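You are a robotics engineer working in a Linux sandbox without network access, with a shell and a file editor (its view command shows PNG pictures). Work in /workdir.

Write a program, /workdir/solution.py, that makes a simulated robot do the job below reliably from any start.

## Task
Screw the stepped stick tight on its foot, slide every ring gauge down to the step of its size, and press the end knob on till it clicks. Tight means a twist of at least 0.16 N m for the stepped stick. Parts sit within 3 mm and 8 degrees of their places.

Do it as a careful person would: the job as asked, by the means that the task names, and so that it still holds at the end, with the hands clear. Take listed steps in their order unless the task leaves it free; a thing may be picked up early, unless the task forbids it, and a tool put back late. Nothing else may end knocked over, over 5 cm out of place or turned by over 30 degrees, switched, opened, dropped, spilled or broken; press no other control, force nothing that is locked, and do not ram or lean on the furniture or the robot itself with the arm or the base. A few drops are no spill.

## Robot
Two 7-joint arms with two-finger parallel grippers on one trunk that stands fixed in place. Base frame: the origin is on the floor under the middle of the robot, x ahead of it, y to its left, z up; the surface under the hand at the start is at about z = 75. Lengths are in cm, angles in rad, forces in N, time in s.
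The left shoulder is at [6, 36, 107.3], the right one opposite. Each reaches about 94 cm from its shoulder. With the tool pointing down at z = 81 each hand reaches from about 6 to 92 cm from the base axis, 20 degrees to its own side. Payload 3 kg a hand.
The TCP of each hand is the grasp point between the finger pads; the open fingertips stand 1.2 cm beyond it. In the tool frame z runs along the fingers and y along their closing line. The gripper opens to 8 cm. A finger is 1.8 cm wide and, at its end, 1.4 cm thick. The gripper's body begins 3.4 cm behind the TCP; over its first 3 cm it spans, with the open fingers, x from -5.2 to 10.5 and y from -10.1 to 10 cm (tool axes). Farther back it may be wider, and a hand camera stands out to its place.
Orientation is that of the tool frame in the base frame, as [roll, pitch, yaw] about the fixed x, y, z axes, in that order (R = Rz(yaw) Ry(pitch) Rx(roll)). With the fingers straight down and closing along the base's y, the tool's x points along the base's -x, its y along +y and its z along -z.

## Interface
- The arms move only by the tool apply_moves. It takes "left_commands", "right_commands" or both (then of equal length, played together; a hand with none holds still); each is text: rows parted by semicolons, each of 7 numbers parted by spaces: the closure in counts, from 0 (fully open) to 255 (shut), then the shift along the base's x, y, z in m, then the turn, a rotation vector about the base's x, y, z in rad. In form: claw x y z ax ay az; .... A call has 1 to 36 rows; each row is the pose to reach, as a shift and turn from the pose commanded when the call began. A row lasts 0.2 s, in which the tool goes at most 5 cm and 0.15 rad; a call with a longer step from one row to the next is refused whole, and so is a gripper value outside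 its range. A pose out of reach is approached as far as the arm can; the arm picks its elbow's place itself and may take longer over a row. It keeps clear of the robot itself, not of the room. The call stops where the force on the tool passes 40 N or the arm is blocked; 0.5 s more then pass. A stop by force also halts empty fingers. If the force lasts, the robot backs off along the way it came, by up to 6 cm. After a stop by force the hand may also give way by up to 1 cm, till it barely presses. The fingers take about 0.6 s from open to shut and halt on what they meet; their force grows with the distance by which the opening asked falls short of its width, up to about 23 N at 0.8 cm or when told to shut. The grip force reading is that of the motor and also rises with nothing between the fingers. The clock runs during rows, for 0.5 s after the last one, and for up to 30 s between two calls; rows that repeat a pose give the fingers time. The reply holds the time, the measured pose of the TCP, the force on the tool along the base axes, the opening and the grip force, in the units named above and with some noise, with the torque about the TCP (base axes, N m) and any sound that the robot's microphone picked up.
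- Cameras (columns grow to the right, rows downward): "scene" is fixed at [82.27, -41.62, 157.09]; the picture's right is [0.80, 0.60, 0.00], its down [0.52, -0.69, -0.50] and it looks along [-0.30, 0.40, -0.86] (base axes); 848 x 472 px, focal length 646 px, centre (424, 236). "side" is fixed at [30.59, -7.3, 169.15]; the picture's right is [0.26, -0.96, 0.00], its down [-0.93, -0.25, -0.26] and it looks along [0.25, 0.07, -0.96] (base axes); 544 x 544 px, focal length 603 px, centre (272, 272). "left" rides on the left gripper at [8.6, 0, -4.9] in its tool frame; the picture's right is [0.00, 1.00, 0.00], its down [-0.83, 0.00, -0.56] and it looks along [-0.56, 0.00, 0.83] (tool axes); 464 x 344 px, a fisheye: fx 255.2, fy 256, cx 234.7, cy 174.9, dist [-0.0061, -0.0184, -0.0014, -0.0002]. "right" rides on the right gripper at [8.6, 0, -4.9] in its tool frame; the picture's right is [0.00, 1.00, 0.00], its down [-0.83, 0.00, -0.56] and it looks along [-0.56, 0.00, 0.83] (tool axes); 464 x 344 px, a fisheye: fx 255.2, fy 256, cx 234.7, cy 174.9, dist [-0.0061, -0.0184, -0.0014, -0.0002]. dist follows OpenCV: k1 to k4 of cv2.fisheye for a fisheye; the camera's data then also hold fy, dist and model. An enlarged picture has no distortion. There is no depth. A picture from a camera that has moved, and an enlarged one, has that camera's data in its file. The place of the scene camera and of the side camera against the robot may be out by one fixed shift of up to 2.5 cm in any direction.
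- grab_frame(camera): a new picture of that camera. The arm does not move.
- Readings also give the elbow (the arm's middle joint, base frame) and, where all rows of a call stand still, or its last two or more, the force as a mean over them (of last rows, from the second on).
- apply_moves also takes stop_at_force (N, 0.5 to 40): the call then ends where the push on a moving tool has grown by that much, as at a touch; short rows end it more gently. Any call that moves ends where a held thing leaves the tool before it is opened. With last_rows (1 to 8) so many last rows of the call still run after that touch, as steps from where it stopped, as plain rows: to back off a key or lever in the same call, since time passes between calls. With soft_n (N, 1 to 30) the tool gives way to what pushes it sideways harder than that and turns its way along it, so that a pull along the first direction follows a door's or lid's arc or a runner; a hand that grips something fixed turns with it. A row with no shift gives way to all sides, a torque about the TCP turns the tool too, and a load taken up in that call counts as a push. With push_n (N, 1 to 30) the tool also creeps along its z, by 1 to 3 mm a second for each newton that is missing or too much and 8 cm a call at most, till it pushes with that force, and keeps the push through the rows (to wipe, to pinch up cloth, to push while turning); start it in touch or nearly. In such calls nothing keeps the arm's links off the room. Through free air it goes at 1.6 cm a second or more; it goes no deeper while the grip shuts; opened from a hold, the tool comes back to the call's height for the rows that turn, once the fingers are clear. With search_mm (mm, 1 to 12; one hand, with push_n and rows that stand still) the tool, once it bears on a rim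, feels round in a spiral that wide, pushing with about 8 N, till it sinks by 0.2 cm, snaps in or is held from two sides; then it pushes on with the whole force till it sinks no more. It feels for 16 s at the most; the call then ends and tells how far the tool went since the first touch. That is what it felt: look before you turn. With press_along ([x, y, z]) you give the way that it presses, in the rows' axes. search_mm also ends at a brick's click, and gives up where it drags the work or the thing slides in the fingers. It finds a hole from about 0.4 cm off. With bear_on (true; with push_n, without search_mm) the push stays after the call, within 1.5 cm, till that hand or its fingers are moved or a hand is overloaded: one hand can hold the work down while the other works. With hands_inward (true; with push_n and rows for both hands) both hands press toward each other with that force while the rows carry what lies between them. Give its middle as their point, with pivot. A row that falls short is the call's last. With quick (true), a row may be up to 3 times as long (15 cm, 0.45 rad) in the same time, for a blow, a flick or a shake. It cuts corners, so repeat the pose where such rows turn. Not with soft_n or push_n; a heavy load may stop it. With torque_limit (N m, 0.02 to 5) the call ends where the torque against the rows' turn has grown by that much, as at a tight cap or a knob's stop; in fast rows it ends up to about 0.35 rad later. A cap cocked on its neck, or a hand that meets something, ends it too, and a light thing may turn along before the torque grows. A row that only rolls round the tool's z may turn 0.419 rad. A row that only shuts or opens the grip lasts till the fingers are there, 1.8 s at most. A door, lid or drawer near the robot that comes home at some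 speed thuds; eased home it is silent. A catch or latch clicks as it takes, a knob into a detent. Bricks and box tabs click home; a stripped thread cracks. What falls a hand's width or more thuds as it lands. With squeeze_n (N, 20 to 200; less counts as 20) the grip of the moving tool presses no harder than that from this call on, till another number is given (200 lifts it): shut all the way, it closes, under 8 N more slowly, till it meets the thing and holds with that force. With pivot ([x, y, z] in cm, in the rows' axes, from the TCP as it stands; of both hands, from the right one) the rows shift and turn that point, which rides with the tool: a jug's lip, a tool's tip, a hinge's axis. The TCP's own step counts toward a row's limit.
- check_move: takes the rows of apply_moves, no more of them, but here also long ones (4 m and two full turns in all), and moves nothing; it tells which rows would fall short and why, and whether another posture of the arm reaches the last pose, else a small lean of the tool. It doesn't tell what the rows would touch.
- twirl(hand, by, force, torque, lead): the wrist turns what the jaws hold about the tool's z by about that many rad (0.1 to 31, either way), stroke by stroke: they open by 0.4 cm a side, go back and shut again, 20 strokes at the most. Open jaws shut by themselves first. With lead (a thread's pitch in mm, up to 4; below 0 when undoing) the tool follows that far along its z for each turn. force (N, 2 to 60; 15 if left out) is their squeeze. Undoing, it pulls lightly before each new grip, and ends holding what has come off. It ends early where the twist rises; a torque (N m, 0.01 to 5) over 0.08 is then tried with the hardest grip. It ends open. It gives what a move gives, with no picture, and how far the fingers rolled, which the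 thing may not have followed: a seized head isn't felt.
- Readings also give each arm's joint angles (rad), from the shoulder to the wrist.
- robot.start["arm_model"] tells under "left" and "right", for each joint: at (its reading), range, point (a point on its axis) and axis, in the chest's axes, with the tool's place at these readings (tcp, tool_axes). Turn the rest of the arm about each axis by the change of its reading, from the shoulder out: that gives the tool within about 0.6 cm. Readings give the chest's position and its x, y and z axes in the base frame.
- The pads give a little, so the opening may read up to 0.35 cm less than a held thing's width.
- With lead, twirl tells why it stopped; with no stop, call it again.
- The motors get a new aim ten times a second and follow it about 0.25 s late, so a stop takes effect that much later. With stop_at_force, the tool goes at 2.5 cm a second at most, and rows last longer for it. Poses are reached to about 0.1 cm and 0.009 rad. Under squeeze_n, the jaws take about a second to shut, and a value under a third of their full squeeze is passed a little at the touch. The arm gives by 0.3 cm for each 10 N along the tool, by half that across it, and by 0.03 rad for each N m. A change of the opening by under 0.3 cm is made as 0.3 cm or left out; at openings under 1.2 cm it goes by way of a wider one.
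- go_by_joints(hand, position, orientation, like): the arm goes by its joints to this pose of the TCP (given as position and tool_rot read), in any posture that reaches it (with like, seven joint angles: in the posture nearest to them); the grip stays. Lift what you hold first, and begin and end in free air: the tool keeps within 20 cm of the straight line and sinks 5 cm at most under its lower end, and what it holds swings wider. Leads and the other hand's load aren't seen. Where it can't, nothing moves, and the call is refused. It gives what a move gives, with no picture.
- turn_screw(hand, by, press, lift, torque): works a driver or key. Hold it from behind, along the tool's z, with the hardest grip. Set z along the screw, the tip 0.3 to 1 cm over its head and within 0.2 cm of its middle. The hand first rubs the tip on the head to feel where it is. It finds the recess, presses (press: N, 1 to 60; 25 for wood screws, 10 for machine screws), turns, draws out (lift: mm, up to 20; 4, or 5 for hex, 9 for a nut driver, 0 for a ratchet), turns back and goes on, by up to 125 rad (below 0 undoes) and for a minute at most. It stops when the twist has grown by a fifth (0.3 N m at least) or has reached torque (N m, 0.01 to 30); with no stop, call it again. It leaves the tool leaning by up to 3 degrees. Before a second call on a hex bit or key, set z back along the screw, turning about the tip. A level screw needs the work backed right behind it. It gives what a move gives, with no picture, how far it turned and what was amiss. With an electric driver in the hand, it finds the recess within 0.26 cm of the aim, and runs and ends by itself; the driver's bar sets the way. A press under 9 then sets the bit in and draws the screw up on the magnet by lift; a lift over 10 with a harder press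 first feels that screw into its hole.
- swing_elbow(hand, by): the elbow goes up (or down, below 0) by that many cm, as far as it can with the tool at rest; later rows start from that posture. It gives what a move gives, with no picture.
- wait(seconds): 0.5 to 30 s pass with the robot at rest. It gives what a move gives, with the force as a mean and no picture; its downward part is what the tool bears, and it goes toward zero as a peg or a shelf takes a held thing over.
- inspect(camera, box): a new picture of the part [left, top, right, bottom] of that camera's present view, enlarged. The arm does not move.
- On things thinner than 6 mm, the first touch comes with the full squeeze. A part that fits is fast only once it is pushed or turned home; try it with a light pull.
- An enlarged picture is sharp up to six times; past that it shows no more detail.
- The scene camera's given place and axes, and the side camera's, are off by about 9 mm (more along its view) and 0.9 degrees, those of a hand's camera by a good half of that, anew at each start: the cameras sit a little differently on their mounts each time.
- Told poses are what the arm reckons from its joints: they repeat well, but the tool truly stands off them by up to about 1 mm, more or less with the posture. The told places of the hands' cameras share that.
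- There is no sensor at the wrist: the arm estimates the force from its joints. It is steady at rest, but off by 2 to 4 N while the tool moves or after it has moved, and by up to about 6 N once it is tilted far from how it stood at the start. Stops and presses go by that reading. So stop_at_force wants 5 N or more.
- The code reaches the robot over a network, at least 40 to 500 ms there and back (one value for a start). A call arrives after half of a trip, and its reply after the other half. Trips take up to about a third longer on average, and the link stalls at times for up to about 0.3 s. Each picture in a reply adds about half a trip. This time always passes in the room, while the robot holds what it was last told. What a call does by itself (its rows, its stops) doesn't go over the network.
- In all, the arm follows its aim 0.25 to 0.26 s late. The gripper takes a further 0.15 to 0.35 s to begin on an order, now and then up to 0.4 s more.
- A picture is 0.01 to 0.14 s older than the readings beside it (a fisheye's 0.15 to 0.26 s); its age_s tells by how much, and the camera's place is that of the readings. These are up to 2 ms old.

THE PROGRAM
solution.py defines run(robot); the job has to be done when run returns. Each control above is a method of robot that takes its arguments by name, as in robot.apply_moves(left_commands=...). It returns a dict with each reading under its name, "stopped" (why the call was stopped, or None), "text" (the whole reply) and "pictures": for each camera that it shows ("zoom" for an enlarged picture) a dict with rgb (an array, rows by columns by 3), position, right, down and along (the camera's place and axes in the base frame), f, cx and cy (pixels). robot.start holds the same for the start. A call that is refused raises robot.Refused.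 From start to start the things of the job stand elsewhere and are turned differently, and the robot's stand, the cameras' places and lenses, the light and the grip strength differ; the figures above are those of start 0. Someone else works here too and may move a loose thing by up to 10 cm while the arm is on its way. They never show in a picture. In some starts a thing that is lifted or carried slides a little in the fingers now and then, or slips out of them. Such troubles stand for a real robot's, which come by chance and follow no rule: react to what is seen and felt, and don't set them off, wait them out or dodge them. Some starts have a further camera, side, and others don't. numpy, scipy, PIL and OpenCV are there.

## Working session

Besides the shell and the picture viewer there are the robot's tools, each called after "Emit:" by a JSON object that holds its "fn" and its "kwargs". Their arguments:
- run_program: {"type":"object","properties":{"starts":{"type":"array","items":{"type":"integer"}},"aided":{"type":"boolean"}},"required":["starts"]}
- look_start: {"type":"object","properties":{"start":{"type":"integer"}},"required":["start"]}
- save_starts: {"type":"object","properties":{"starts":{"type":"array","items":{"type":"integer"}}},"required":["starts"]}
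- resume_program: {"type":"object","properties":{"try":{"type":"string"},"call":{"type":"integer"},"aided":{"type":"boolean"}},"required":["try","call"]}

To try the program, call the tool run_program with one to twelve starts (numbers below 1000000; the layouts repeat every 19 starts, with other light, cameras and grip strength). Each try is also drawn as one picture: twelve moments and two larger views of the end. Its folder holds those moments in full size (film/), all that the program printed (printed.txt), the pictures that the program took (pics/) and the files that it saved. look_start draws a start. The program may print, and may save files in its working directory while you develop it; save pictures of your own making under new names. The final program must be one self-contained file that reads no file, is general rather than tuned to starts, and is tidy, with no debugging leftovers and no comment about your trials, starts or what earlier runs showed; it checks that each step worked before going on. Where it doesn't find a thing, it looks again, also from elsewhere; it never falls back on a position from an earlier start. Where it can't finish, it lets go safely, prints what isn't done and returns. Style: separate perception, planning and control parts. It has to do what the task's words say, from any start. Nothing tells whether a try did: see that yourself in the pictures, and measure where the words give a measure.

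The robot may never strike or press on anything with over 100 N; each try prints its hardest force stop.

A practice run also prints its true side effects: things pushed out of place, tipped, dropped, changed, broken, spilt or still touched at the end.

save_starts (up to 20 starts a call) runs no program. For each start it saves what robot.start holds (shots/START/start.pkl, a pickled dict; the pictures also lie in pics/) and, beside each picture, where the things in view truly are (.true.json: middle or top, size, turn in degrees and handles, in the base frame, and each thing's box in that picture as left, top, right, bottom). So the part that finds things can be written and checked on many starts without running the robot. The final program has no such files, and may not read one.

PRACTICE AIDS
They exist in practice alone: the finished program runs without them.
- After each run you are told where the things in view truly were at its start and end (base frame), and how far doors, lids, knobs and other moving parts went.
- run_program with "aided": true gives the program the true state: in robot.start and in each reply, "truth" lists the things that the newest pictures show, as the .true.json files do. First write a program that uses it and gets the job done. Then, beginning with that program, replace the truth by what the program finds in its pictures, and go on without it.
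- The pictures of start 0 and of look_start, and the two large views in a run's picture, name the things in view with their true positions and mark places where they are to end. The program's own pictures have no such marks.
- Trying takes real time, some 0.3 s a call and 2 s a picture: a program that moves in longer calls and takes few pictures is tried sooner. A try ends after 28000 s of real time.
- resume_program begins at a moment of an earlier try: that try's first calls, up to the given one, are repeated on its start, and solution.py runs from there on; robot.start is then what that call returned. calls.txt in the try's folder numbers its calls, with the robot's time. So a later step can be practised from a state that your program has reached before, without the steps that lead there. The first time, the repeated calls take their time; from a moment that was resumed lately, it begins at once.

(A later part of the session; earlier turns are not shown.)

```bash
cd /workdir/dev; cat p6_find.py; cat g4.py
```

```text
# ======================================================================================================
# Perception: finding things on the table
# ======================================================================================================

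class Grid:
    """Cells over the table: rows run along x, columns along y."""

    CORNER, EXTENT = np.array([24.0, -78.0]), np.array([82.0, 156.0])

    def __init__(self, scale):
        self.scale = scale
        self.shape = tuple((self.EXTENT * scale).astype(int))

    def pixel_of(self, points):
        return ((np.asarray(points)[..., :2] - self.CORNER) * self.scale)[..., ::-1]

    def point_at(self, pixels, height=0.0):
        flat = np.asarray(pixels, float)[..., ::-1] / self.scale + self.CORNER
        return np.concatenate([flat, np.full(flat.shape[:-1] + (1,), TABLE + height)], axis=-1)

    def points(self, height=0.0):
        return self.point_at(np.moveaxis(np.indices(self.shape)[::-1], 0, -1), height)

    def disc(self, radius):
        size = 2 * round(radius * self.scale) + 1
        return cv2.getStructuringElement(cv2.MORPH_ELLIPSE, (size, size))


class Overview:
    """The pictures from one station, laid out on the table's plane. The later ones cover the earlier."""

    grid = Grid(8)

    def __init__(self, views):
        self.mount, self.eye, self.maps = views[0].mount, views[0].pose.p, {}
        self.rgb = np.zeros(self.grid.shape + (3,), np.float32)
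        points = self.grid.points()
        for view in views:
            pixels = view.project(points)
            seen = view.inside(pixels, 2)
            self.rgb[seen] = sample(view.rgb, pixels[seen]) * (USUAL_BRIGHTNESS / table_brightness(view))

    def pixel_of(self, points):
        """Where points above the table show."""
        rays = points - self.eye
        return self.grid.pixel_of(self.eye + rays * (TABLE - self.eye[2]) / rays[..., 2:])

    def point_at(self, pixel, height):
        """The point at a height above the table that shows at a pixel."""
        below = self.grid.point_at(pixel)
        return below + (self.eye - below) * height / (self.eye[2] - TABLE)


def dilated(mask, disc):
    return cv2.dilate(mask.astype(np.uint8), disc) > 0


def eroded(mask, disc):
    return cv2.erode(mask.astype(np.uint8), disc) > 0


def blobs(mask, least):
    """The pixels of each patch of a mask that has at least so many, the largest first."""
    _, labels, stats, _ = cv2.connectedComponentsWithStats(mask.astype(np.uint8))
    found = [np.argwhere(labels[top:top + height, left:left + width] == k)[:, ::-1] + (left, top)
             for k, (left, top, width, height, area) in enumerate(stats) if k and area >= least]
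    return sorted(found, key=len, reverse=True)


def peaks(score, least, apart, count):
    """The best pixels of a score map, so far apart."""
    score, found = np.array(score, np.float32), []
    while len(found) < count and score.max() > least:
        found.append(cv2.minMaxLoc(score)[3])
        cv2.circle(score, found[-1], int(apart), least - 1.0, -1)
    return found


def mean_between(image, inner, outer):
    """For each pixel of an overview's map the mean over the band between two radii about it."""
    reach = int(outer * Overview.grid.scale)
    radius = np.hypot(*np.mgrid[-reach:reach + 1, -reach:reach + 1]) / Overview.grid.scale
    band = ((radius >= inner) & (radius <= outer)).astype(np.float32)
    return cv2.filter2D(image.astype(np.float32), -1, band / band.sum())


@once_per_view
def on_table(overview):
    """Where the table shows, or something small that lies on it."""
    wood = eroded(looks_wooden(overview) > 0.5, overview.grid.disc(0.25))
    labels = ndimage.label(wood)[0]
    table = labels == np.argmax(np.bincount(labels[wood], minlength=2))
    bridged = dilated(table, overview.grid.disc(2.5))
    bridged[[0, -1]] = bridged[:, [0, -1]] = False
    return eroded(ndimage.binary_fill_holes(bridged), overview.grid.disc(2.2))


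def guess_foot(overviews):
    """The dark disc with wood around it."""
    scores = [mean_between(looks_dark(o), 0, 4.5) * mean_between(looks_wooden(o), 5.3, 6.5) * on_table(o)
              for o in overviews]
    overview, score = max(zip(overviews, scores), key=lambda pair: pair[1].max())
    for pixel in peaks(score, 0.35, 1, 1):
        return Part(FOOT, overview.point_at(pixel, 0.5) - 0.5 * UP, UP)
    return None


def guess_ring(overview, ring):
    grid, found = overview.grid, []
    tinted = (has_tint_of(overview, ring) > 0.5) & on_table(overview)
    joined = eroded(dilated(tinted, grid.disc(0.4)), grid.disc(0.4))
    for pixels in blobs(joined, 0.35 * grid.scale ** 2):
        centre, radius = cv2.minEnclosingCircle(pixels.astype(np.float32))
        if 0.55 * ring.radius < radius / grid.scale < ring.radius + 1.0:
            found.append(Part.around(ring, overview.point_at(centre, 0.7), UP))
    return found[:2]


def standing_out(image, radius):
    """By how much a spot of this radius is higher in a map than nearly all that is around it."""
    patch = mean_between(image, 0, 0.4)
    steps = (circle(radius + 1.0, 12)[:, :2] * Overview.grid.scale).astype(int)
    return mean_between(image, 0, radius) - np.sort([np.roll(patch, step, axis=(0, 1)) for step in steps], axis=0)[-3]


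def over_foot(overview, foot, rim):
    places = np.moveaxis(np.indices(overview.grid.shape)[::-1], 0, -1)
    return np.linalg.norm(places - overview.pixel_of(foot.at(0.5)), axis=-1) < (FOOT.radius + rim) * overview.grid.scale


def guess_knob(overview, foot):
    """Small dark grey spots. Over the foot, which is dark too, spots that are darker still."""
    apart = 2.5 * overview.grid.scale
    alone = standing_out(looks_dark(overview), 0.85) * on_table(overview)
    darker = standing_out(-np.log(np.clip(lightness(overview), 0.15, 1.0)), 0.85) * over_foot(overview, foot, 1.5)
    darker *= mean_between(looks_dark(overview), 0, 0.85) > 0.75
    return [Part.around(KNOB, overview.point_at(pixel, height), UP)
            for score, least, height in ((alone, 0.25, 1.0), (darker, 0.12, 1.6))
            for pixel in peaks(score, least, apart, 2)]


def guess_lying_stick(overview, foot):
    """Grey tapering streaks. Over the foot, which is grey too, only what is bright counts."""
    grey = ramp(off_wood(overview)[0], 0.08, 0.2) * ramp(np.linalg.norm(tint(overview), axis=-1), 0.38, 0.28)
    grey *= ramp(lightness(overview) - 0.7 * over_foot(overview, foot, 0.6), 0.4, 0.7)
    coarse = Grid(overview.grid.scale // 2)
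    grey, allowed = (cv2.resize(m.astype(np.float32), coarse.shape[::-1], interpolation=cv2.INTER_AREA)
                     for m in (grey, on_table(overview)))
    x, y = np.mgrid[-9 * coarse.scale:9 * coarse.scale + 1, -9 * coarse.scale:9 * coarse.scale + 1] / coarse.scale
    headings, scores = np.radians(np.arange(0, 360, 6)), []
    for heading in headings:
        height = x * np.cos(heading) + y * np.sin(heading) + STICK.length / 2
        outside = np.abs(y * np.cos(heading) - x * np.sin(heading)) - np.interp(height, *STICK.profile.T)
        outside = np.maximum(outside, np.abs(height - STICK.length / 2) - STICK.length / 2)
        body, around = outside < 0, (outside > 0.4) & (outside < 1.6)
        scores.append(cv2.filter2D(grey, -1, (body / body.sum() - 1.3 * around / around.sum()).astype(np.float32)))
    best = np.argmax(scores, axis=0)
    return [Part.around(STICK, overview.point_at(2 * np.array(pixel) + 0.5, 1.5), level(headings[best[pixel[::-1]]]))
            for pixel in peaks(np.max(scores, axis=0) * allowed, 0.15, 6 * coarse.scale, 2)]


def guess_standing_stick(overview):
    """The bright top of the collar, with the bright tip where it would show."""
    grid, metal = Grid(4), looks_metal(overview)
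    collar, tip = (sample(cv2.dilate(np.maximum(standing_out(metal, radius), 0), overview.grid.disc(leeway)),
                          overview.pixel_of(grid.points(height)))
                   for radius, leeway, height in ((1.6, 0.0, COLLAR), (0.7, 0.8, 13.4)))
    allowed = sample(on_table(overview).astype(np.float32), overview.pixel_of(grid.points()))
    return [Part(STICK, grid.point_at(pixel), UP) for pixel in peaks(collar * tip * allowed, 0.08, 3 * grid.scale, 1)]


def guess(overview, shape, foot):
    """Rough places where a loose part may be, the likeliest first."""
    if shape is STICK:
        return guess_lying_stick(overview, foot) + guess_standing_stick(overview)
    return guess_knob(overview, foot) if shape is KNOB else guess_ring(overview, shape)


def sharpest_views(views, point, radius):
    """For each place of a camera the view that shows a ball about a point largest."""
    best = {}
    for view in sorted(views, key=lambda view: view.focal):
        if view.inside(view.project(point), radius * view.scale_at(point)):
            best[tuple(np.round(view.told.p))] = view
    return list(best.values())


SETTLING = (0.9, 0.6, 0.35, 0.2, 0.12, 0.08)
EASING = (0.3, 0.25, 0.2, 0.15, 0.12, 0.1, 0.08)
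LEVEL = (1, 1, 0, 0, 0)
LOWEST_PROP = 0.68

# Tilt (degrees) and height of the middle of the lying stick, with either end on the table or on something low.
STICK_RESTS = [(96, 1.2), (90, 1.65), (101, 1.7), (85, 2.2), (96, 2.2)]


def lying_stick(rough, tilt, height):
    axis = np.sin(np.radians(tilt)) * unit(rough.axis * (1, 1, 0)) + np.cos(np.radians(tilt)) * UP
    return Part.around(STICK, np.append(rough.middle[:2], TABLE + height), axis)


def is_borne(stick, ground):
    """Whether a lying stick just touches the known ground on both sides of its point of balance."""
    heights = np.linspace(0.1, STICK.length - 0.1, 60)
    line = stick.at(heights[:, None])
    gaps = line[:, 2] - np.interp(heights, *STICK.profile.T) - ground.top_under(line, 0.0)
    return all(abs(gaps[side].min()) < 0.3 for side in (heights < STICK_BALANCE[0], heights > STICK_BALANCE[1]))


def settle_stick(rough, views, others):
    """The lying stick fitted to the views at its height and tilt, and how well it fits."""
    stick, _ = fit_part(rough, views, SETTLING[:3], (1, 1, 0, 0.2, 0), others)
    stick, _ = slide_to_shoulders(stick, views, 2.4)
    stick, share = fit_part(stick, views, SETTLING[2:], (1, 1, 0, 0.2, 0), others)
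    stick, plainness = slide_to_shoulders(stick, views, 0.8)
    return stick, np.sqrt(share * plainness)


def reaches_into(knob, other):
    """Whether the knob would lie partly within another part, or in its bore."""
    x, y, z = other.frame.to_local(knob.middle)
    return -0.4 < z < other.shape.length + 0.4 and np.hypot(x, y) < other.shape.radius_at(z) + 0.6


def settle(rough, views, others, freedom):
    """A ring or the knob fitted to the views, and how well it fits. Shadows nearby easily lead the knob astray."""
    if rough.shape is not KNOB:
        return fit_part(rough, views, SETTLING, freedom, others)
    knob, share = best_of(fit_part(rough, views, reaches, freedom, others) for reaches in (SETTLING, EASING))
    if any(reaches_into(knob, other) for other in others):
        return knob, 0.0
    top = knob.middle + 0.8 * UP + circle(0.45, 8)
    return knob, share * np.mean([sample(looks_black(view), view.project(top)) for view in views])


def flat_on(ground, part):
    """A part stood upright on what lies under it."""
    top = np.median(ground.top_under(part.middle + circle(0.8 * part.shape.radius, 12), 0.0))
    return Part(part.shape, np.append(part.middle[:2], top), UP)


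def out_of_table(part):
    """A part lifted so far that none of it lies under the table's top."""
    depth = TABLE - part.frame.to_world(part.shape.sparse_surface)[:, 2].min()
    return replace(part, origin=part.origin + max(depth, 0.0) * UP)


def is_sunk(part, ground):
    """Whether a good share of a part would lie within the ground."""
    points = part.frame.to_world(part.shape.sparse_surface)
    return np.mean(points[:, 2] < ground.top_under(points, 0.0) - 0.25) > 0.15


def other_ways_to_lie(rough):
    """How else a ring or the knob may lie about a rough place."""
    lift, leans = (0.0, [(0, 1), (94, 10)]) if rough.shape is KNOB else (0.2, [(0, 1), (30, 6), (60, 6), (88, 4)])
    return [Part.around(rough.shape, rough.middle + lift * UP, turn(np.radians(lean) * way) @ UP)
            for lean, count in leans for way in circle(1.0, count)]


def best_of(fits):
    return max(fits, key=lambda fit: fit[1], default=(None, 0.0))


def fit_near(rough, views, ground, others):
    """How a part lies near a rough place, and how well that fits the views."""
    views = sharpest_views(views, rough.middle, rough.shape.length / 2 + 1.0)
    if not views:
        return rough, 0.0
    if rough.shape is STICK and rough.lies:
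        fits = [settle_stick(lying_stick(rough, *rest), views, others) for rest in STICK_RESTS]
        return best_of((stick, share if is_borne(stick, ground) else 0.8 * share) for stick, share in fits)
    flat = rough
    for _ in range(2):
        flat, share = settle(flat_on(ground, flat), views, others, LEVEL)
    if share > 0.75 or rough.shape is STICK:
        return flat, share
    fits = [settle(way, views, others, (1, 1, 1, 0.5, 0.5)) for way in other_ways_to_lie(rough)]
    other, better = best_of((part, 0.0 if is_sunk(out_of_table(part), ground) else fit) for part, fit in fits)
    propped = other.lies or 2 * other.shape.radius * np.sin(other.tilt) > LOWEST_PROP
    differs = propped or other.middle[2] > flat.middle[2] + 0.5
    return (out_of_table(other), better) if differs and better > share + 0.08 else (flat, share)


def locate(roughs, views, ground, others):
    """The place near any of the rough ones where a part fits the views best, and how well it fits."""
    return best_of(fit_near(rough, views, ground, others) for k, rough in enumerate(roughs)
                   if all(np.linalg.norm(rough.origin - earlier.origin) > 0.6 for earlier in roughs[:k]))
exec(open('dl.py').read())
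from multiprocessing import Pool
items=pickle.load(open('/workdir/tmp/again.pkl','rb'))
def mk(it):
    m=Mount(); m.error,m.offset,m.cast=it['mount']; p=it['p']
    return View(np.ascontiguousarray(cv2.imdecode(p['png'],1)[:,:,::-1]),camera_pose(p),p['f'],(p['cx'],p['cy']),m)
def fold(a): return min(a,180-a)
def one(k):
    it=items[k]; v=mk(it); n,o,a=it['part']; part=Part(SH[n],o,a); t=it['t']; t0=time.time()
    p,s=find_again(part,v,[])
    gone=np.linalg.norm(part.middle-t['centre'])>1.5
    return k,gone,fold(t['tilt']),fold(np.degrees(p.tilt)),s,p.middle-t['centre'],time.time()-t0
if __name__=='__main__':
    sel=[k for k,it in enumerate(items) if fold(it['t']['tilt'])>8 or k%int(sys.argv[1])==0 or np.linalg.norm(it['part'][1]-it['t']['centre'])>2]
    R=Pool(2).map(one,sel)
    print('gone',[round(r[4],2) for r in R if r[1]])
    R=[r for r in R if not r[1]]
    for lo,hi in ((0,8),(8,65),(65,91)):
        Q=[r for r in R if lo<=r[2]<hi]; print(lo,hi,len(Q),'share',np.percentile([r[4] for r in Q],[0,10,50]),'err',np.percentile([np.linalg.norm(r[5]) for r in Q],[50,90,100]),'time',np.percentile([r[6] for r in Q],[50,100]))
        for r in Q:
            if abs(r[2]-r[3])>6 or np.linalg.norm(r[5])>0.3 or r[4]<0.45: print('    ',items[r[0]]['run'],items[r[0]]['i'],r[2],round(r[3]),'%.2f'%r[4],r[5])
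```

```bash
cd /workdir/dev; cat p5_fit.py; cat p2_parts.py
```

```text
# ======================================================================================================
# Perception: fitting a part to the edges in pictures
# ======================================================================================================

@dataclass
class Edges:
    """Points of a part (in its own frame) with the picture's edges found for them."""
    view: View
    local: np.ndarray
    pixels: np.ndarray
    normals: np.ndarray
    scale: float
    sought: int

    def misses(self, frame, camera):
        """How far each point lies from its edge, in cm at the part."""
        shown = self.view.project(frame.to_world(self.local), camera)
        return np.sum((shown - self.pixels) * self.normals, axis=1) / self.scale


def step_strength(view, shape, lines):
    """Along rows of pixels, but for three at each end: how much a place is like an edge, and its contrast."""
    colour = sample(smooth(view), lines)
    contrast = np.linalg.norm(colour[:, 4:-2] - colour[:, 2:-4], axis=-1)
    return contrast / (contrast + np.minimum(25, 0.25 * colour[:, 3:-3].max(axis=-1))), contrast


def outline_strength(view, shape, lines):
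    """The same for an edge beyond which the picture looks less like the part."""
    (strength, contrast), like = step_strength(view, shape, lines), sample(looks_like(view, shape), lines)
    return strength * np.clip(like[:, :-6] + like[:, 1:-5] - like[:, 5:-1] - like[:, 6:], 0, None) / 2, contrast


def shaded_rim_strength(view, shape, lines):
    """The same for a rim of a ring's face that is turned from the light, and may be darker than its sides."""
    strength, contrast = step_strength(view, shape, lines)
    return strength * sample(has_tint_of(view, shape), lines[:, :-6]) / 2, contrast


def groove_strength(view, shape, lines):
    """The same for a thin line, dark or bright, within the part."""
    light = np.log(sample(lightness(view), lines) + 0.05)
    before, after = light[:, :-6], light[:, 6:]
    line = np.clip(np.abs(light[:, 3:-3] - (before + after) / 2) - np.abs(after - before) / 2, 0, None)
    return line * sample(looks_dark(view), lines[:, 3:-3]), line


def features(part, eye):
    """What is to be sought of a part: points, the direction across the line at each, and how to tell that line."""
    shape = part.shape
    if shape is STICK and not part.lies:
        # Upright, its sides mirror the table; only the collar's top and the chamfers stand out.
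        rims = [(low, wide) for low, _, wide, narrow in shape.slabs if narrow < wide]
        yield *part.visible_rims(eye, rims), outline_strength
    elif shape.bore:
        face = shape.length if (eye - part.middle) @ part.axis > 0 else 0.0
        points, outward = part.silhouette(eye)
        far = np.abs((points - part.at(face)) @ part.axis) > 0.01
        yield points[far], outward[far], outline_strength
        yield (*part.visible_rims(eye, [(face, shape.radius), (face, shape.bore)]),
               shaded_rim_strength if abs(part.axis[2]) < 0.4 else outline_strength)
    else:
        yield *part.silhouette(eye), outline_strength
    if shape is KNOB:
        yield *part.visible_rims(eye, [(KNOB_GROOVE, KNOB.radius)], spacing=0.07), groove_strength


def find_edges(view, part, feature, reach, others):
    """Seek a feature in the picture within reach of each place where it is expected and no other part hides it."""
    camera, scale = view.pose, view.scale_at(part.middle)
    points, outward, strength = feature
    pixels = view.project(points, camera)
    normals = unit(view.project(points + 0.02 * outward, camera) - pixels)
    keep = view.inside(pixels, 4)
    for other in others:
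        keep &= ~other.hit_by(points, unit(camera.p - points))
    points, pixels, normals = points[keep], pixels[keep], normals[keep]
    if len(points) < 8:
        return None
    span = int(np.ceil(max(2.0, reach * scale)))
    offsets = np.arange(-span - 3, span + 4)
    score, contrast = strength(view, part.shape, pixels[:, None] + offsets[:, None] * normals[:, None])
    score = score * np.exp(-0.5 * (offsets[3:-3] / span) ** 2)
    best, rows = score.argmax(axis=1), np.arange(len(points))
    found = score[rows, best] > 0.04
    padded = np.pad(contrast, ((0, 0), (2, 2)))
    best = best + 1 + np.argmax([padded[rows, best + k] for k in (1, 2, 3)], axis=0)
    before, peak, after = (padded[rows, best + k] for k in (-1, 0, 1))
    fine = np.clip((after - before) / (2 * np.maximum(2 * peak - before - after, 1e-6)), -1, 1)
    pixels = pixels + (best - 2 - span + fine)[:, None] * normals
    return Edges(view, part.frame.to_local(points[found]), pixels[found], normals[found], scale, len(points))


def fit_part(part, views, reaches, freedom=(1, 1, 1, 0.5, 0.5), others=(), mount=None):
    """Move the part till it lies on the edges in all views, seeking them ever nearer (reaches).

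    freedom is how far each of its three shifts and two leans may be off (0: not at all). With a mount, the
    camera's error is fitted along. Gives the part, and the share of its expected edges that were met."""
    first, share = part, 0.0
    spread = np.concatenate([freedom, [0.5, 0.5, 1.0] + [0.012] * 3 if mount else np.zeros(6)])
    free = np.flatnonzero(spread)
    for reach in reaches:
        edges = [e for view in views for feature in features(part, view.pose.p)
                 if (e := find_edges(view, part, feature, reach, others))]
        if sum(len(e.pixels) for e in edges) < 10:
            return part, 0.0
        frame, middle, sideways = part.frame, part.middle, np.array(across(part.axis))
        so_far = np.concatenate([middle - first.middle, sideways @ (part.axis - first.axis),
                                 mount.error if mount else np.zeros(6)])

        def misses(change):
            lean = turn(np.cross(part.axis, change[3:5] @ sideways))
            moved = Pose(middle + change[:3] + lean @ (frame.p - middle), lean @ frame.R)
            return np.concatenate([e.misses(moved, e.view.mount.correct(e.view.told, change[5:])) for e in edges])

        miss = misses(np.zeros(11))
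        J = np.array([(misses(np.eye(11)[k] * 1e-4) - miss) / 1e-4 for k in free]).T
        grain = np.concatenate([np.full(len(e.pixels), max(0.012, 0.7 / e.scale)) for e in edges])
        step = np.zeros(len(free))
        for width in (1.0, 0.5, 0.3, 0.2, 0.2):
            noise = np.maximum(grain, reach * width)
            weight = 0.1 / (1 + ((miss + J @ step) / noise) ** 2) ** 2 / noise ** 2
            step = -np.linalg.solve(J.T @ (J * weight[:, None]) + np.diag(spread[free] ** -2.0),
                                    J.T @ (weight * miss) + so_far[free] / spread[free] ** 2)
        change = np.zeros(11)
        change[free] = step
        part = part.moved(change[:5])
        if mount:
            mount.error = mount.error + change[5:]
        share = np.sum(np.abs(miss + J @ step) < np.clip(2 * grain, 0.04, 0.1)) / sum(e.sought for e in edges)
    return part, float(share)


def marks_along(stick, view, heights):
    """At each height of a lying stick: how much it shows a line right across, a printed number, and metal."""
    toward = unit(np.cross(stick.axis, np.cross(view.pose.p - stick.middle, stick.axis)))
    front = turn(np.outer(np.linspace(-1.1, 1.1, 31), stick.axis)) @ toward
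    radii = np.interp(heights, *STICK.profile.T)
    pixels = view.project(stick.at(heights[:, None, None]) + radii[:, None, None] * front)
    light = np.log(sample(lightness(view), pixels) + 0.05)
    line = np.quantile(np.abs(light - ndimage.median_filter(light, (9, 1))), 0.45, axis=1)
    dark = np.sort(ndimage.grey_closing(light, (15, 1)) - light, axis=1)
    marks = (ndimage.gaussian_filter1d(ramp(line, 0, 0.1), 1.0),
             ndimage.uniform_filter1d(ramp(dark[:, -8:].mean(axis=1) - dark[:, 12], 0, 0.25), 9),
             sample(looks_metal(view), pixels[:, 7:-7]).mean(axis=1))
    return np.where(view.inside(pixels).all(axis=1), marks, np.nan)


def slide_to_shoulders(stick, views, reach):
    """Move a lying stick along its axis till its shoulders and the numbers under them lie where the views show them.

    Gives the stick, and how plainly these and both ends show there (0 to 1)."""
    heights, shifts = np.arange(-4.0, STICK.length + 4.0, 0.04), np.arange(-reach, reach, 0.04)
    shoulders = COLLAR + STEP * np.arange(1, STEP_COUNT + 1)

    def read(values, places):
        return np.interp(np.add.outer(shifts, places), heights, values)

    steps, ends = [], []
    for view in views:
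        line, number, metal = marks_along(stick, view, heights)
        steps.append(read(line, shoulders - 0.05) + read(number, shoulders - 0.36) - read(number, shoulders - 1.1))
        ends += [read(metal, [0.3, 0.8]) - read(metal, [-0.6, -1.1]),
                 read(metal, [13.2, 13.6]) - read(metal, [14.4, 14.9])]
    steps, ends = (np.ma.masked_invalid(np.hstack(rows)).mean(axis=1).filled(0) for rows in (steps, ends))
    score = np.clip(0.1 + 0.7 * steps, 0.05, None) * np.clip(0.3 + ends, 0.1, 1.0)
    return replace(stick, origin=stick.at(shifts[score.argmax()])), float(score.max())

# ======================================================================================================
# What is known of the parts and the gripper
# ======================================================================================================

class Shape:
    """A turned shape, given by its profile as (height, radius) from its lower end.

    bore is the radius of a hole right through, grip the stretch of heights that the pads are to take,
    and seat the height on the stick at which its lower end belongs."""

    def __init__(self, name, profile, bore=0.0, grip=None, seat=None):
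        self.name, self.bore, self.grip, self.seat = name, bore, grip, seat
        self.profile = np.array(profile, float)
        self.slabs = np.array([(a[0], b[0], a[1], b[1]) for a, b in zip(profile, profile[1:]) if b[0] > a[0]])
        self.length = self.profile[-1, 0]
        self.radius = self.profile[:, 1].max()
        self.surface = self.points_apart(0.13)
        self.sparse_surface = self.points_apart(0.6)

    def radius_at(self, height):
        return float(np.interp(height, *self.profile.T))

    def height_at(self, radii):
        """How high the shape reaches at these distances from its axis."""
        heights = np.linspace(self.length, 0, 300)
        reach = np.maximum.accumulate(np.interp(heights, *self.profile.T))
        return np.append(heights, 0.0)[np.searchsorted(reach, radii)]

    def points_apart(self, spacing):
        corners = np.vstack([(0, self.bore), self.profile, (self.length, self.bore)])
        line = np.vstack([np.linspace(a, b, int(np.linalg.norm(b - a) / spacing) + 2)[1:]
                          for a, b in zip(corners, corners[1:])])
        return np.vstack([circle(radius, int(6.3 * radius / spacing) + 3) + UP * z for z, radius in line])


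def circle(radius, count):
    angle = np.linspace(0, 2 * np.pi, count, endpoint=False)
    return radius * np.stack([np.cos(angle), np.sin(angle), 0 * angle], axis=1)


TABLE = 75.0
COLLAR, STEP, STEP_COUNT, RING_HEIGHT = 1.8, 1.6, 7, 0.9
BOSS_TOP, STUD_TOP, THREAD_PITCH_MM = 1.6, 2.7, 1.25
BOARD_TOP, PEG_RADIUS = 1.0, 0.45
LEAFLET_TOP, LEAFLET_SLOPE = 27.0, 1.38

# The two wooden boards: their sides, the top of their pegs, and where pegs may stand whichever way round they lie.
BOARDS = [((16, 16), 1.6, [(x, y) for x in (-5.5, 0, 5.5) for y in (-5.5, 0, 5.5) if x or y]
           + [(-2.75, 0), (2.75, 0), (0, -2.75), (0, 2.75)]),
          ((8, 14), 2.0, [(0, -3.5), (0, 3.5)])]


def stick_profile():
    profile = [(0, 1.62), (0.08, 1.7), (COLLAR - 0.08, 1.7), (COLLAR, 1.62), (COLLAR, 1.165)]
    for k in range(STEP_COUNT):
        top, radius = COLLAR + STEP * (k + 1), 1.165 - 0.1 * k
        profile += [(top - 0.1, radius), (top, radius - 0.1)]
    return profile + [(13.0, 0.35), (13.8, 0.35), (13.9, 0.25)]


FOOT = Shape("foot", [(0, 4.8), (0.65, 4.8), (0.8, 4.65), (0.8, 2.1), (BOSS_TOP - 0.1, 2.1), (BOSS_TOP, 2.0),
                      (BOSS_TOP, 0.4), (STUD_TOP, 0.4)])
STICK = Shape("stepped stick", stick_profile(), grip=(12.05, 12.75), seat=0.0)
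STICK_BALANCE = (3.9, 4.9)
KNOB = Shape("end knob", [(0, 0.95), (1.45, 0.95), (1.57, 0.92), (1.68, 0.82), (1.77, 0.67), (1.84, 0.48), (1.9, 0.1)],
             grip=(0.8, 1.45), seat=13.05)
KNOB_GROOVE = 0.9
RINGS = [Shape(f"{colour} ring gauge", [(0, 1.47 - 0.1 * k), (RING_HEIGHT, 1.47 - 0.1 * k)], bore=1.2 - 0.1 * k,
               grip=(0.0, RING_HEIGHT), seat=COLLAR + STEP * k)
         for k, colour in enumerate(["blue", "orange", "green", "purple", "yellow", "red", "teal"])]
LOOSE = [STICK, *RINGS, KNOB]


def hull_points(sections, spacing):
    """Points on the skin of a body whose sections are rectangles (z, x from, x to, y from, y to)."""
    sections = np.array(sections, float)
    layers = np.vstack([np.linspace(a, b, int(np.abs(b - a).max() / spacing) + 2)
                        for a, b in zip(sections, sections[1:])])
    points = []
    for k, (z, x0, x1, y0, y1) in enumerate(layers):
        xs, ys = (np.linspace(a, b, 2 * int(abs(b - a) / spacing / 2 + 0.9) + 1) for a, b in ((x0, x1), (y0, y1)))
        points += [(x, y, z) for x in xs for y in ys if k == 0 or x in (x0, x1) or y in (y0, y1)]
    return np.unique(np.array(points), axis=0)


HAND_BODY = np.vstack([
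    hull_points([(-3.4, -1.3, 1.3, -10, 10), (-4.7, -1.9, 1.9, -10, 10), (-8, -2.6, 2.6, -10, 10),
                 (-10, -3.1, 3.1, -10, 10)], 1.0),                                          # housing
    hull_points([(-3.8, -5.2, -2.8, -1.8, 1.8), (-7.6, -5.2, -2.8, -1.8, 1.8)], 0.7),       # box at its back
    hull_points([(-3.3, 8.6, 9.3, -1.5, 1.5), (-5.3, 6.8, 10.6, -1.5, 1.5), (-7.3, 8, 8.8, -1.5, 1.5)], 0.7),
    hull_points([(-6.5, 7.4, 8.6, -0.6, 0.6), (-10.2, 2.0, 3.2, -0.6, 0.6)], 0.6),          # camera and its stalk
    *(circle(5.5, 30) - UP * depth for depth in np.arange(11.0, 28.0, 1.5))])               # wrist

# The radii of balls around the forearm, evenly spaced from the elbow to the wrist.
FOREARM = np.array([10.5, 8.5, 7.0, 6.0, 6.0, 6.0, 6.0, 5.5, 5.5])


@functools.lru_cache(maxsize=None)
def finger_points(opening, shut_to=None):
    """Points on both fingers at an opening, and on the way they go when they shut to a narrower one."""
    inner, outer = (shut_to or opening) / 2, opening / 2
    one = hull_points([(1.2, -0.7, 0.7, inner, outer + 1.4), (1.0, -0.9, 0.9, inner, outer + 1.4),
                       (-0.6, -0.9, 0.9, inner, outer + 1.5), (-2.0, -1.0, 1.0, inner + 1.0, outer + 2.6),
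                       (-3.4, -1.0, 1.0, inner + 1.0, outer + 2.6)], 0.45)
    return np.vstack([one, one * (1, -1, 1)])


def on_pads(points):
    """Which points (tool frame) lie well within the pads, seen along the closing line."""
    x, z = np.abs(points[..., 0]), np.abs(points[..., 2] - 0.3)
    return (x < 0.78) & (z < 0.78) & (x + z < 1.4)
```

```bash
cd /workdir/dev; cat p7_plan.py
```

```text
# ======================================================================================================
# Planning
# ======================================================================================================

HEADINGS = np.radians(np.arange(-180, 180, 10))
MOST_DROP = 3.5
THREADING_TILT = np.radians(38)


def stacked(poses):
    return np.array([pose.p for pose in poses]), np.array([pose.R for pose in poses])


def by_cost(cost, count):
    """The indices of the lowest finite costs, the lowest first."""
    return [k for k in np.argsort(cost)[:count] if np.isfinite(cost[k])]


def strain(arm, places, rotations):
    """A cost for N tool poses that grows toward the limits of the arm's reach, and is infinite beyond."""
    joints, reached = arm.kinematics.elbow_up(places, rotations)
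    return np.where(reached, 5 * np.maximum(0.45 - arm.kinematics.slack(joints), 0), np.inf)


def off_easy_heading(arm, headings):
    """How far headings are from the one at which the hand points away from its own shoulder."""
    return np.abs(wrap(headings + 0.35 * arm.side))


def hand_cloud(opening, load=None):
    """Points on the whole hand and on what it holds."""
    held = [load.frame.to_world(load.shape.sparse_surface)] if load else []
    return np.vstack([HAND_BODY, finger_points(opening, 0.1), *held])


def is_clear(relief, poses, cloud, margin=1.0):
    places, rotations = stacked(poses)
    return bool(np.all(relief.lowest(places, rotations, cloud, margin) + 0.2 < places[:, 2]))


def forearm_is_clear(kinematics, relief, postures):
    """For each posture whether the elbow and the forearm keep off the walls and all that is on the table."""
    joints = kinematics.forward(postures)[2]
    elbow, wrist = joints[:, 3, None], joints[:, 4, None]
    middles = elbow + np.linspace(0, 1, len(FOREARM))[:, None] * (wrist - elbow)
    lower_half = unit(np.vstack([circle(1.0, 8), circle(1.0, 8) - UP, -UP]))
    points = middles[:, :, None] + FOREARM[:, None, None] * lower_half - UP
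    return np.all(relief.top_under(points, 2.6) < points[..., 2], axis=(1, 2))


def elbow_astray(arm):
    """How far an arm's elbow is from where it would be if it were right up."""
    kinematics = arm.kinematics
    usual = kinematics.elbow_up(*kinematics.forward(arm.joints)[:2])[0][0]
    return float(np.linalg.norm(np.subtract(*kinematics.forward([usual, arm.joints])[2][:, 3])))


def swivels(kinematics, relief, cloud, joints):
    """The postures that an arm can change to with the hand and the forearm clear, the most usual first.

    There are none while the first and the third joint are in line."""
    if abs(joints[1]) < 0.1:
        return
    for posture in kinematics.swivelled(joints):
        between = np.linspace(joints, posture, 7)
        sway = [Pose(p, R) for p, R in zip(*kinematics.forward(between)[:2])]
        if is_clear(relief, sway, cloud) and forearm_is_clear(kinematics, relief, between[2:]).all():
            yield posture


def plan_legs(arm, relief, cloud, path, beyond):
    """A path in legs that keep the forearm clear, also on a further path; or None.

    Each leg comes with the posture that the arm is to take before it, if it is to change."""
    kinematics, whole = arm.kinematics, [*path, *beyond]
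    postures = kinematics.along(arm.joints, whole)
    if postures is None:
        return None
    clear = forearm_is_clear(kinematics, relief, postures)
    if clear.all():
        return [(None, path)]
    latest, plans = min(np.argmin(clear), len(path)), []
    for cut in {latest, latest * 2 // 3, latest // 3, 0}:
        for posture in swivels(kinematics, relief, cloud, postures[cut - 1] if cut else arm.joints):
            after = kinematics.along(posture, whole[cut:])
            if after is not None and forearm_is_clear(kinematics, relief, after).all():
                plans.append((abs([posture, *after][-1][2]), [(None, path[:cut]), (posture, path[cut:])]))
                break
    return min(plans, key=lambda plan: plan[0])[1] if plans else None


def routes(start, goal, relief, cloud):
    """Paths from one pose to another that rise just clear of what lies between, the best first."""
    for margin, laps in itertools.product((1.6, 0.8), (0, 1, -1)):
        places, rotations = stacked([start, *poses_between(start, goal, laps, step=1.5, step_angle=0.06)])
        needed = ndimage.maximum_filter1d(relief.lowest(places, rotations, cloud, margin) + margin, 5)
        z = np.maximum(places[:, 2], needed)
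        places[:, 2] = np.minimum(np.maximum.accumulate(z), np.maximum.accumulate(z[::-1])[::-1])
        if z.max() < TABLE + 60:
            kept = [0, *range(0, len(z) - 1, 2), -1, -1]
            corners = [start, *(Pose(places[k], rotations[k]) for k in kept), goal]
            yield [pose for a, b in zip(corners, corners[1:]) for pose in poses_between(a, b, step=3.2)]


def looking_at(arm, point, heading, tilt, distance, off_middle=0.0):
    """The tool pose at which the arm's camera sees a point from a distance."""
    axes = tool_axes(np.radians(heading), np.radians(tilt))
    camera = axes @ arm.camera.R
    return Pose(point - unit(camera[:, 2] + off_middle * camera[:, 0]) * distance - axes @ arm.camera.p, axes)


def side_views(scene, arm):
    """Poses from which the arm's camera sees the whole stand from the side."""
    poses = [looking_at(arm, scene.foot.at(9.0), arm.side * heading, tilt, 20.0)
             for tilt in (-20, -8) for heading in (100, 140, 180, 60)]
    return [pose for pose in poses if is_clear(scene.relief(), [pose], hand_cloud(8.0))]


def calibration_views(scene, arm):
    """Poses that show the foot from near and far and from several sides."""
    poses = [looking_at(arm, scene.foot.at(1.0), arm.side * heading, *rest) for heading, *rest in
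             [(0, 34, 32), (0, 34, 18), (30, 45, 20, 0.25), (90, 10, 19, -0.3), (180, 0, 20), (180, 0, 30, 0.3)]]
    return [pose for pose in poses if is_clear(scene.relief(), [pose], hand_cloud(0.0), margin=2.0)]


def held_tilt(held):
    """The tilt that the tool has when the part it holds is upright."""
    return float(np.arctan2(held.axis[0], -held.axis[2]))


def as_held(part, pose):
    """A part in the frame of the tool. A ring is the same either way up, and is taken the way that suits."""
    held = part.seen_from(pose)
    return held.flipped() if part.shape.bore and not -0.9 < held_tilt(held) <= np.pi - 0.9 else held


@dataclass(frozen=True)
class Grasp:
    """A way to take a part: the tool's pose, the fingers' opening, and the least and most width that they shut to."""
    arm: "Arm"
    part: Part
    pose: Pose
    opening: float
    widths: tuple
    cost: float

    @property
    def held(self):
        return as_held(self.part, self.pose)


def grasp_poses(part, grip, closing, fingers, reliefs, margin):
    """Tool poses with the pads on a stretch of the part and the hand clear, and a cost for each.

    closing holds the lines that the fingers may close along; the reliefs are those without and with the part."""
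    down = unit(closing * closing[:, 2:] - UP)
    plumb = np.stack([np.cross(closing, down), closing, down], axis=-1)
    tilts, shifts = np.array(list(itertools.product((-14, 0, 12, 24, 32, 38), (0.0, -0.35, 0.35)))).T
    rotations = (plumb[:, None] @ turn(np.outer(np.radians(tilts), [0, 1, 0]))).reshape(-1, 3, 3)
    places = (part.at(np.mean(grip)) + 0.3 * UP + shifts[:, None] * plumb[:, None, :, 0]).reshape(-1, 3)
    if grip is STICK.grip:
        # Near the pads' corner, so that the shoulder of the next step passes their edge as the stick swings.
        toward_collar = -rotations[:, :, 0] * np.sign(rotations[:, :, 0] @ part.axis)[:, None] * part.lies
        places = part.at(np.mean(grip)) - 0.37 * toward_collar - 0.62 * rotations[:, :, 2]
    places[:, 2] = np.max([places[:, 2], reliefs[0].lowest(places, rotations, fingers, margin) + 0.18,
                           reliefs[1].lowest(places, rotations, HAND_BODY, margin + 0.6) + 0.1], axis=0)
    line = part.at(np.linspace(*grip, 12)[:, None])
    overlap = on_pads((line - places[:, None]) @ rotations).mean(axis=1)
    cost = 3 * (1 - overlap) + np.tile(np.abs(shifts), len(plumb)) + 2 * np.abs(rotations[:, 2, 1])
    good = overlap > (0.9 if part.shape is STICK else 0.4)
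    return places[good], rotations[good], cost[good]


def best_tilt(shape):
    """A ring is best held aslant, so that the stick passes the hand."""
    return THREADING_TILT if shape.bore else 0.0


def plan_grasps(scene, arms, part, tilt=0.0, grip=None, shunned=(), askew=False):
    """Ways to take a part from above, the best first. Those like the shunned ones come late.

    The fingers close square to the part's axis, or askew along any level line, which will do for moving it."""
    shape, grip, grasps = part.shape, grip or part.shape.grip, []
    reliefs, width = (scene.relief(shape), scene.relief()), 2 * shape.radius_at(np.mean(grip))
    closing, narrowest = circle(1.0, 72 if abs(part.axis[2]) < 0.5 else 36) @ part.frame.R.T, width
    if askew:
        closing, narrowest, width = circle(1.0, 36), min(width, shape.length), np.hypot(width, shape.length)
    closing = closing[np.abs(closing[:, 2]) < 0.45]
    widths = narrowest - 0.4, width + (0.12 if shape is STICK else 0.3)
    for play, margin, risk in ((1.2, 0.4, 0.0), (0.7, 0.2, 1.0), (0.7, 0.0, 2.5)):
        fingers = finger_points(width + play, narrowest)
        places, rotations, cost = grasp_poses(part, grip, closing, fingers, reliefs, margin)
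        if not len(cost):
            continue
        poses = [Pose(p, R) for p, R in zip(places, rotations)]
        tilts = (np.arcsin(rotations[:, 2, 0]) if shape is STICK or askew
                 else np.array([held_tilt(as_held(part, pose)) for pose in poses]))
        cost += risk + 2.5 * np.abs(tilts - tilt)
        for failed in shunned:
            if failed.part.shape is shape:
                cost += 2.0 * np.abs(rotations[:, :, 1] @ failed.pose.R[:, 1]) ** 8
        for arm in arms:
            far_side = np.maximum(-arm.side * part.middle[1] / 15 + 0.5, 0)
            total = (cost + far_side + 0.2 * off_easy_heading(arm, np.arctan2(rotations[:, 1, 0], rotations[:, 0, 0]))
                     + np.maximum(strain(arm, places, rotations), strain(arm, places + 8 * UP, rotations)))
            grasps += [Grasp(arm, part, poses[k], width + play, widths, total[k]) for k in by_cost(total, 25)]
    return sorted(grasps, key=lambda grasp: grasp.cost)


def upright_axes(held, headings):
    """The tool's axes at these headings that hold a part upright."""
    axes = tool_axes(0.0, held_tilt(held))
    return turn(np.multiply.outer(headings, UP)) @ turn_onto(axes @ held.axis, UP) @ axes


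def seating(scene, held, opening, headings):
    """Tool poses at these headings that hold a part in its place, and how far over each the hand must stop."""
    rotations = upright_axes(held, headings)
    places = scene.place_of(held.shape).origin - rotations @ held.origin
    relief, width = scene.relief(held.shape), 2 * held.shape.radius_at(np.mean(held.shape.grip))
    lowest = np.maximum(relief.lowest(places, rotations, HAND_BODY, 1.6, off_stand=0.2) + 0.3,
                        relief.lowest(places, rotations, finger_points(opening, width), 0.4, off_stand=0.1) + 0.1)
    return places, rotations, np.maximum(lowest - places[:, 2], 0)


def can_be_seated(scene, grasp):
    """Whether a ring or the knob can go to its place just as it is grasped."""
    drop = seating(scene, grasp.held, grasp.opening, np.zeros(1))[2][0]
    return drop < MOST_DROP if grasp.part.shape.bore else drop < 0.2 and abs(held_tilt(grasp.held)) < 1.5


def entry_height(scene, shape):
    """How far over its place a part meets the stud or the stick's tip."""
    return STUD_TOP - BOSS_TOP if shape is STICK else STICK.length - shape.seat


def plan_hovering(scene, arm, held, opening, gap, turned=0.0):
    """Poses that hold a part in line with the stand, a gap over the stud or the tip, the best first.

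    The best heading is the arm's easiest, turned by so much."""
    places, rotations, drops = seating(scene, held, opening, HEADINGS)
    above = places + (entry_height(scene, held.shape) + gap) * UP
    cost = (drops + 0.5 * off_easy_heading(arm, HEADINGS - turned)
            + np.maximum(strain(arm, places, rotations), strain(arm, above, rotations)))
    return [Pose(above[k], rotations[k]) for k in by_cost(cost, 8) if drops[k] < MOST_DROP + 2]


def threading_hold(ring):
    """How a ring sits in the hand that threads it."""
    return Part(ring, np.zeros(3), UP).seen_from(Pose((RING_HEIGHT / 2 + 0.3) * UP, tool_axes(0.0, THREADING_TILT)))


def plan_lowering(scene, pose, held, opening):
    """How far over its place a held part is, and the lowest that the hand can bring it at this heading."""
    heading = np.arctan2(pose.R[1, 0], pose.R[0, 0])
    over = pose.to_world(held.origin)[2] - scene.place_of(held.shape).origin[2]
    return over, seating(scene, held, opening, np.array([heading]))[2][0]


def erecting_path(grasp):
    """The way from a grasp of the lying stick's top step to the stick standing on its collar."""
    stick, start = grasp.part, grasp.pose
    hinge = unit(np.cross(stick.axis, UP))
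    rim = stick.origin - STICK.radius * np.cross(hinge, stick.axis)
    grip = stick.at(np.mean(STICK.grip))
    lean = turn_vector(turn_onto(start.R[:, 2], -UP))
    path = []
    for share in np.linspace(0, 1, 25)[1:]:
        righted = turn(share * lean)
        place = rim + turn(share * stick.tilt * hinge) @ (grip - rim) + righted @ (start.p - grip)
        path.append(Pose(place, righted @ start.R))
    return path


def can_be_erected(scene, grasp):
    """Whether the stick stands already, or can swing upright between the pads with the hand clear all the way."""
    if not grasp.part.lies:
        return True
    return abs(grasp.pose.R[2, 1]) < 0.05 and is_clear(scene.relief(STICK), erecting_path(grasp)[2:], HAND_BODY)


def free_spots(scene, part):
    """Places on the bare table with room for the hand all around, the nearest to a part first."""
    grid, relief = Relief.grid, scene.relief(part.shape)
    room = ndimage.distance_transform_edt(relief.heights == 0)[::5, ::5] / grid.scale - part.shape.length / 2
    spots = grid.points()[::5, ::5]
    off_foot = np.linalg.norm((spots - scene.foot.origin)[..., :2], axis=-1)
    allowed = ((spots[..., 0] > 40) & (spots[..., 0] < scene.foot.origin[0] + 3) & (np.abs(spots[..., 1]) < 36)
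               & (off_foot > 13 + part.shape.length / 2) & (room > 2.0))
    cost = np.linalg.norm(spots - part.middle, axis=-1) + 12 * np.maximum(4.5 - room, 0)
    return [spots[row, column] for column, row in peaks(np.where(allowed, -cost, -999), -998, 5, 4)]


def at_rest(part):
    """How a part comes to lie when it is let go just over the bare table."""
    if part.shape is STICK and part.lies:
        return lying_stick(part, *STICK_RESTS[0])
    return Part(part.shape, np.append(part.middle[:2], TABLE), UP)


def plan_setting_down(scene, arm, held, opening):
    """Poses that lay a held part on a free spot: the stick as it is, the others as flat as the hand can."""
    now, relief = arm.pose, scene.relief(held.shape)
    heading = now.swing_and_twist()[1]
    if held.shape is STICK:
        rotations = turn(np.outer(HEADINGS - heading, UP)) @ now.R
    else:
        rotations = tool_axes(HEADINGS, np.clip(held_tilt(held), -0.25, THREADING_TILT + 0.05))
    plans = []
    for spot in free_spots(scene, held.carried_by(now)):
        places = spot - rotations @ held.middle
        places[:, 2] = relief.lowest(places, rotations, hand_cloud(opening, held), 0.6) + 0.05
        cost = (10 * (places[:, 2] - places[:, 2].min()) + 0.3 * np.abs(wrap(HEADINGS - heading))
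                + strain(arm, places, rotations))
        plans += [Pose(places[k], rotations[k]) for k in by_cost(cost, 3) if places[k, 2] < places[:, 2].min() + 0.3]
    return plans


COLLAR_OPENING = 5.0


def on_collar(foot, heading):
    """The tool pose that takes the collar with the pads' corners, leaned so that the camera passes the stick."""
    axes = turn(np.radians(11) * level(heading)) @ tool_axes(heading, np.radians(40))
    to_corner = axes @ [-np.sin(np.radians(40)), 0.0, np.cos(np.radians(40))]
    return Pose(foot.at(BOSS_TOP + 1.4) - 0.65 * to_corner - 0.25 * level(heading), axes)


def plan_tightening(scene, arms):
    """Strokes that turn the collar clockwise, each as an arm and its poses, the best first."""
    poses = [on_collar(scene.foot, heading) for heading in HEADINGS]
    places, rotations = stacked(poses)
    relief = scene.relief(STICK)
    blocked = places[:, 2] < np.maximum(relief.lowest(places, rotations, HAND_BODY, 0.8) + 0.1,
                                        relief.lowest(places, rotations, finger_points(COLLAR_OPENING), 0.2) + 0.1)
    plans = []
    for arm in arms:
        cost = np.where(blocked, np.inf, strain(arm, places, rotations) + 0.3 * off_easy_heading(arm, HEADINGS))
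        for count, shortness in ((6, 0.0), (4, 1.5)):
            worst = np.max([np.roll(cost, back) for back in range(count)], axis=0) + shortness
            plans += [(worst[k], arm, [on_collar(scene.foot, HEADINGS[k] - np.radians(2.5 * n))
                                       for n in range(4 * count - 3)]) for k in by_cost(worst, 3)]
    return [plan[1:] for plan in sorted(plans, key=lambda plan: plan[0])]
```

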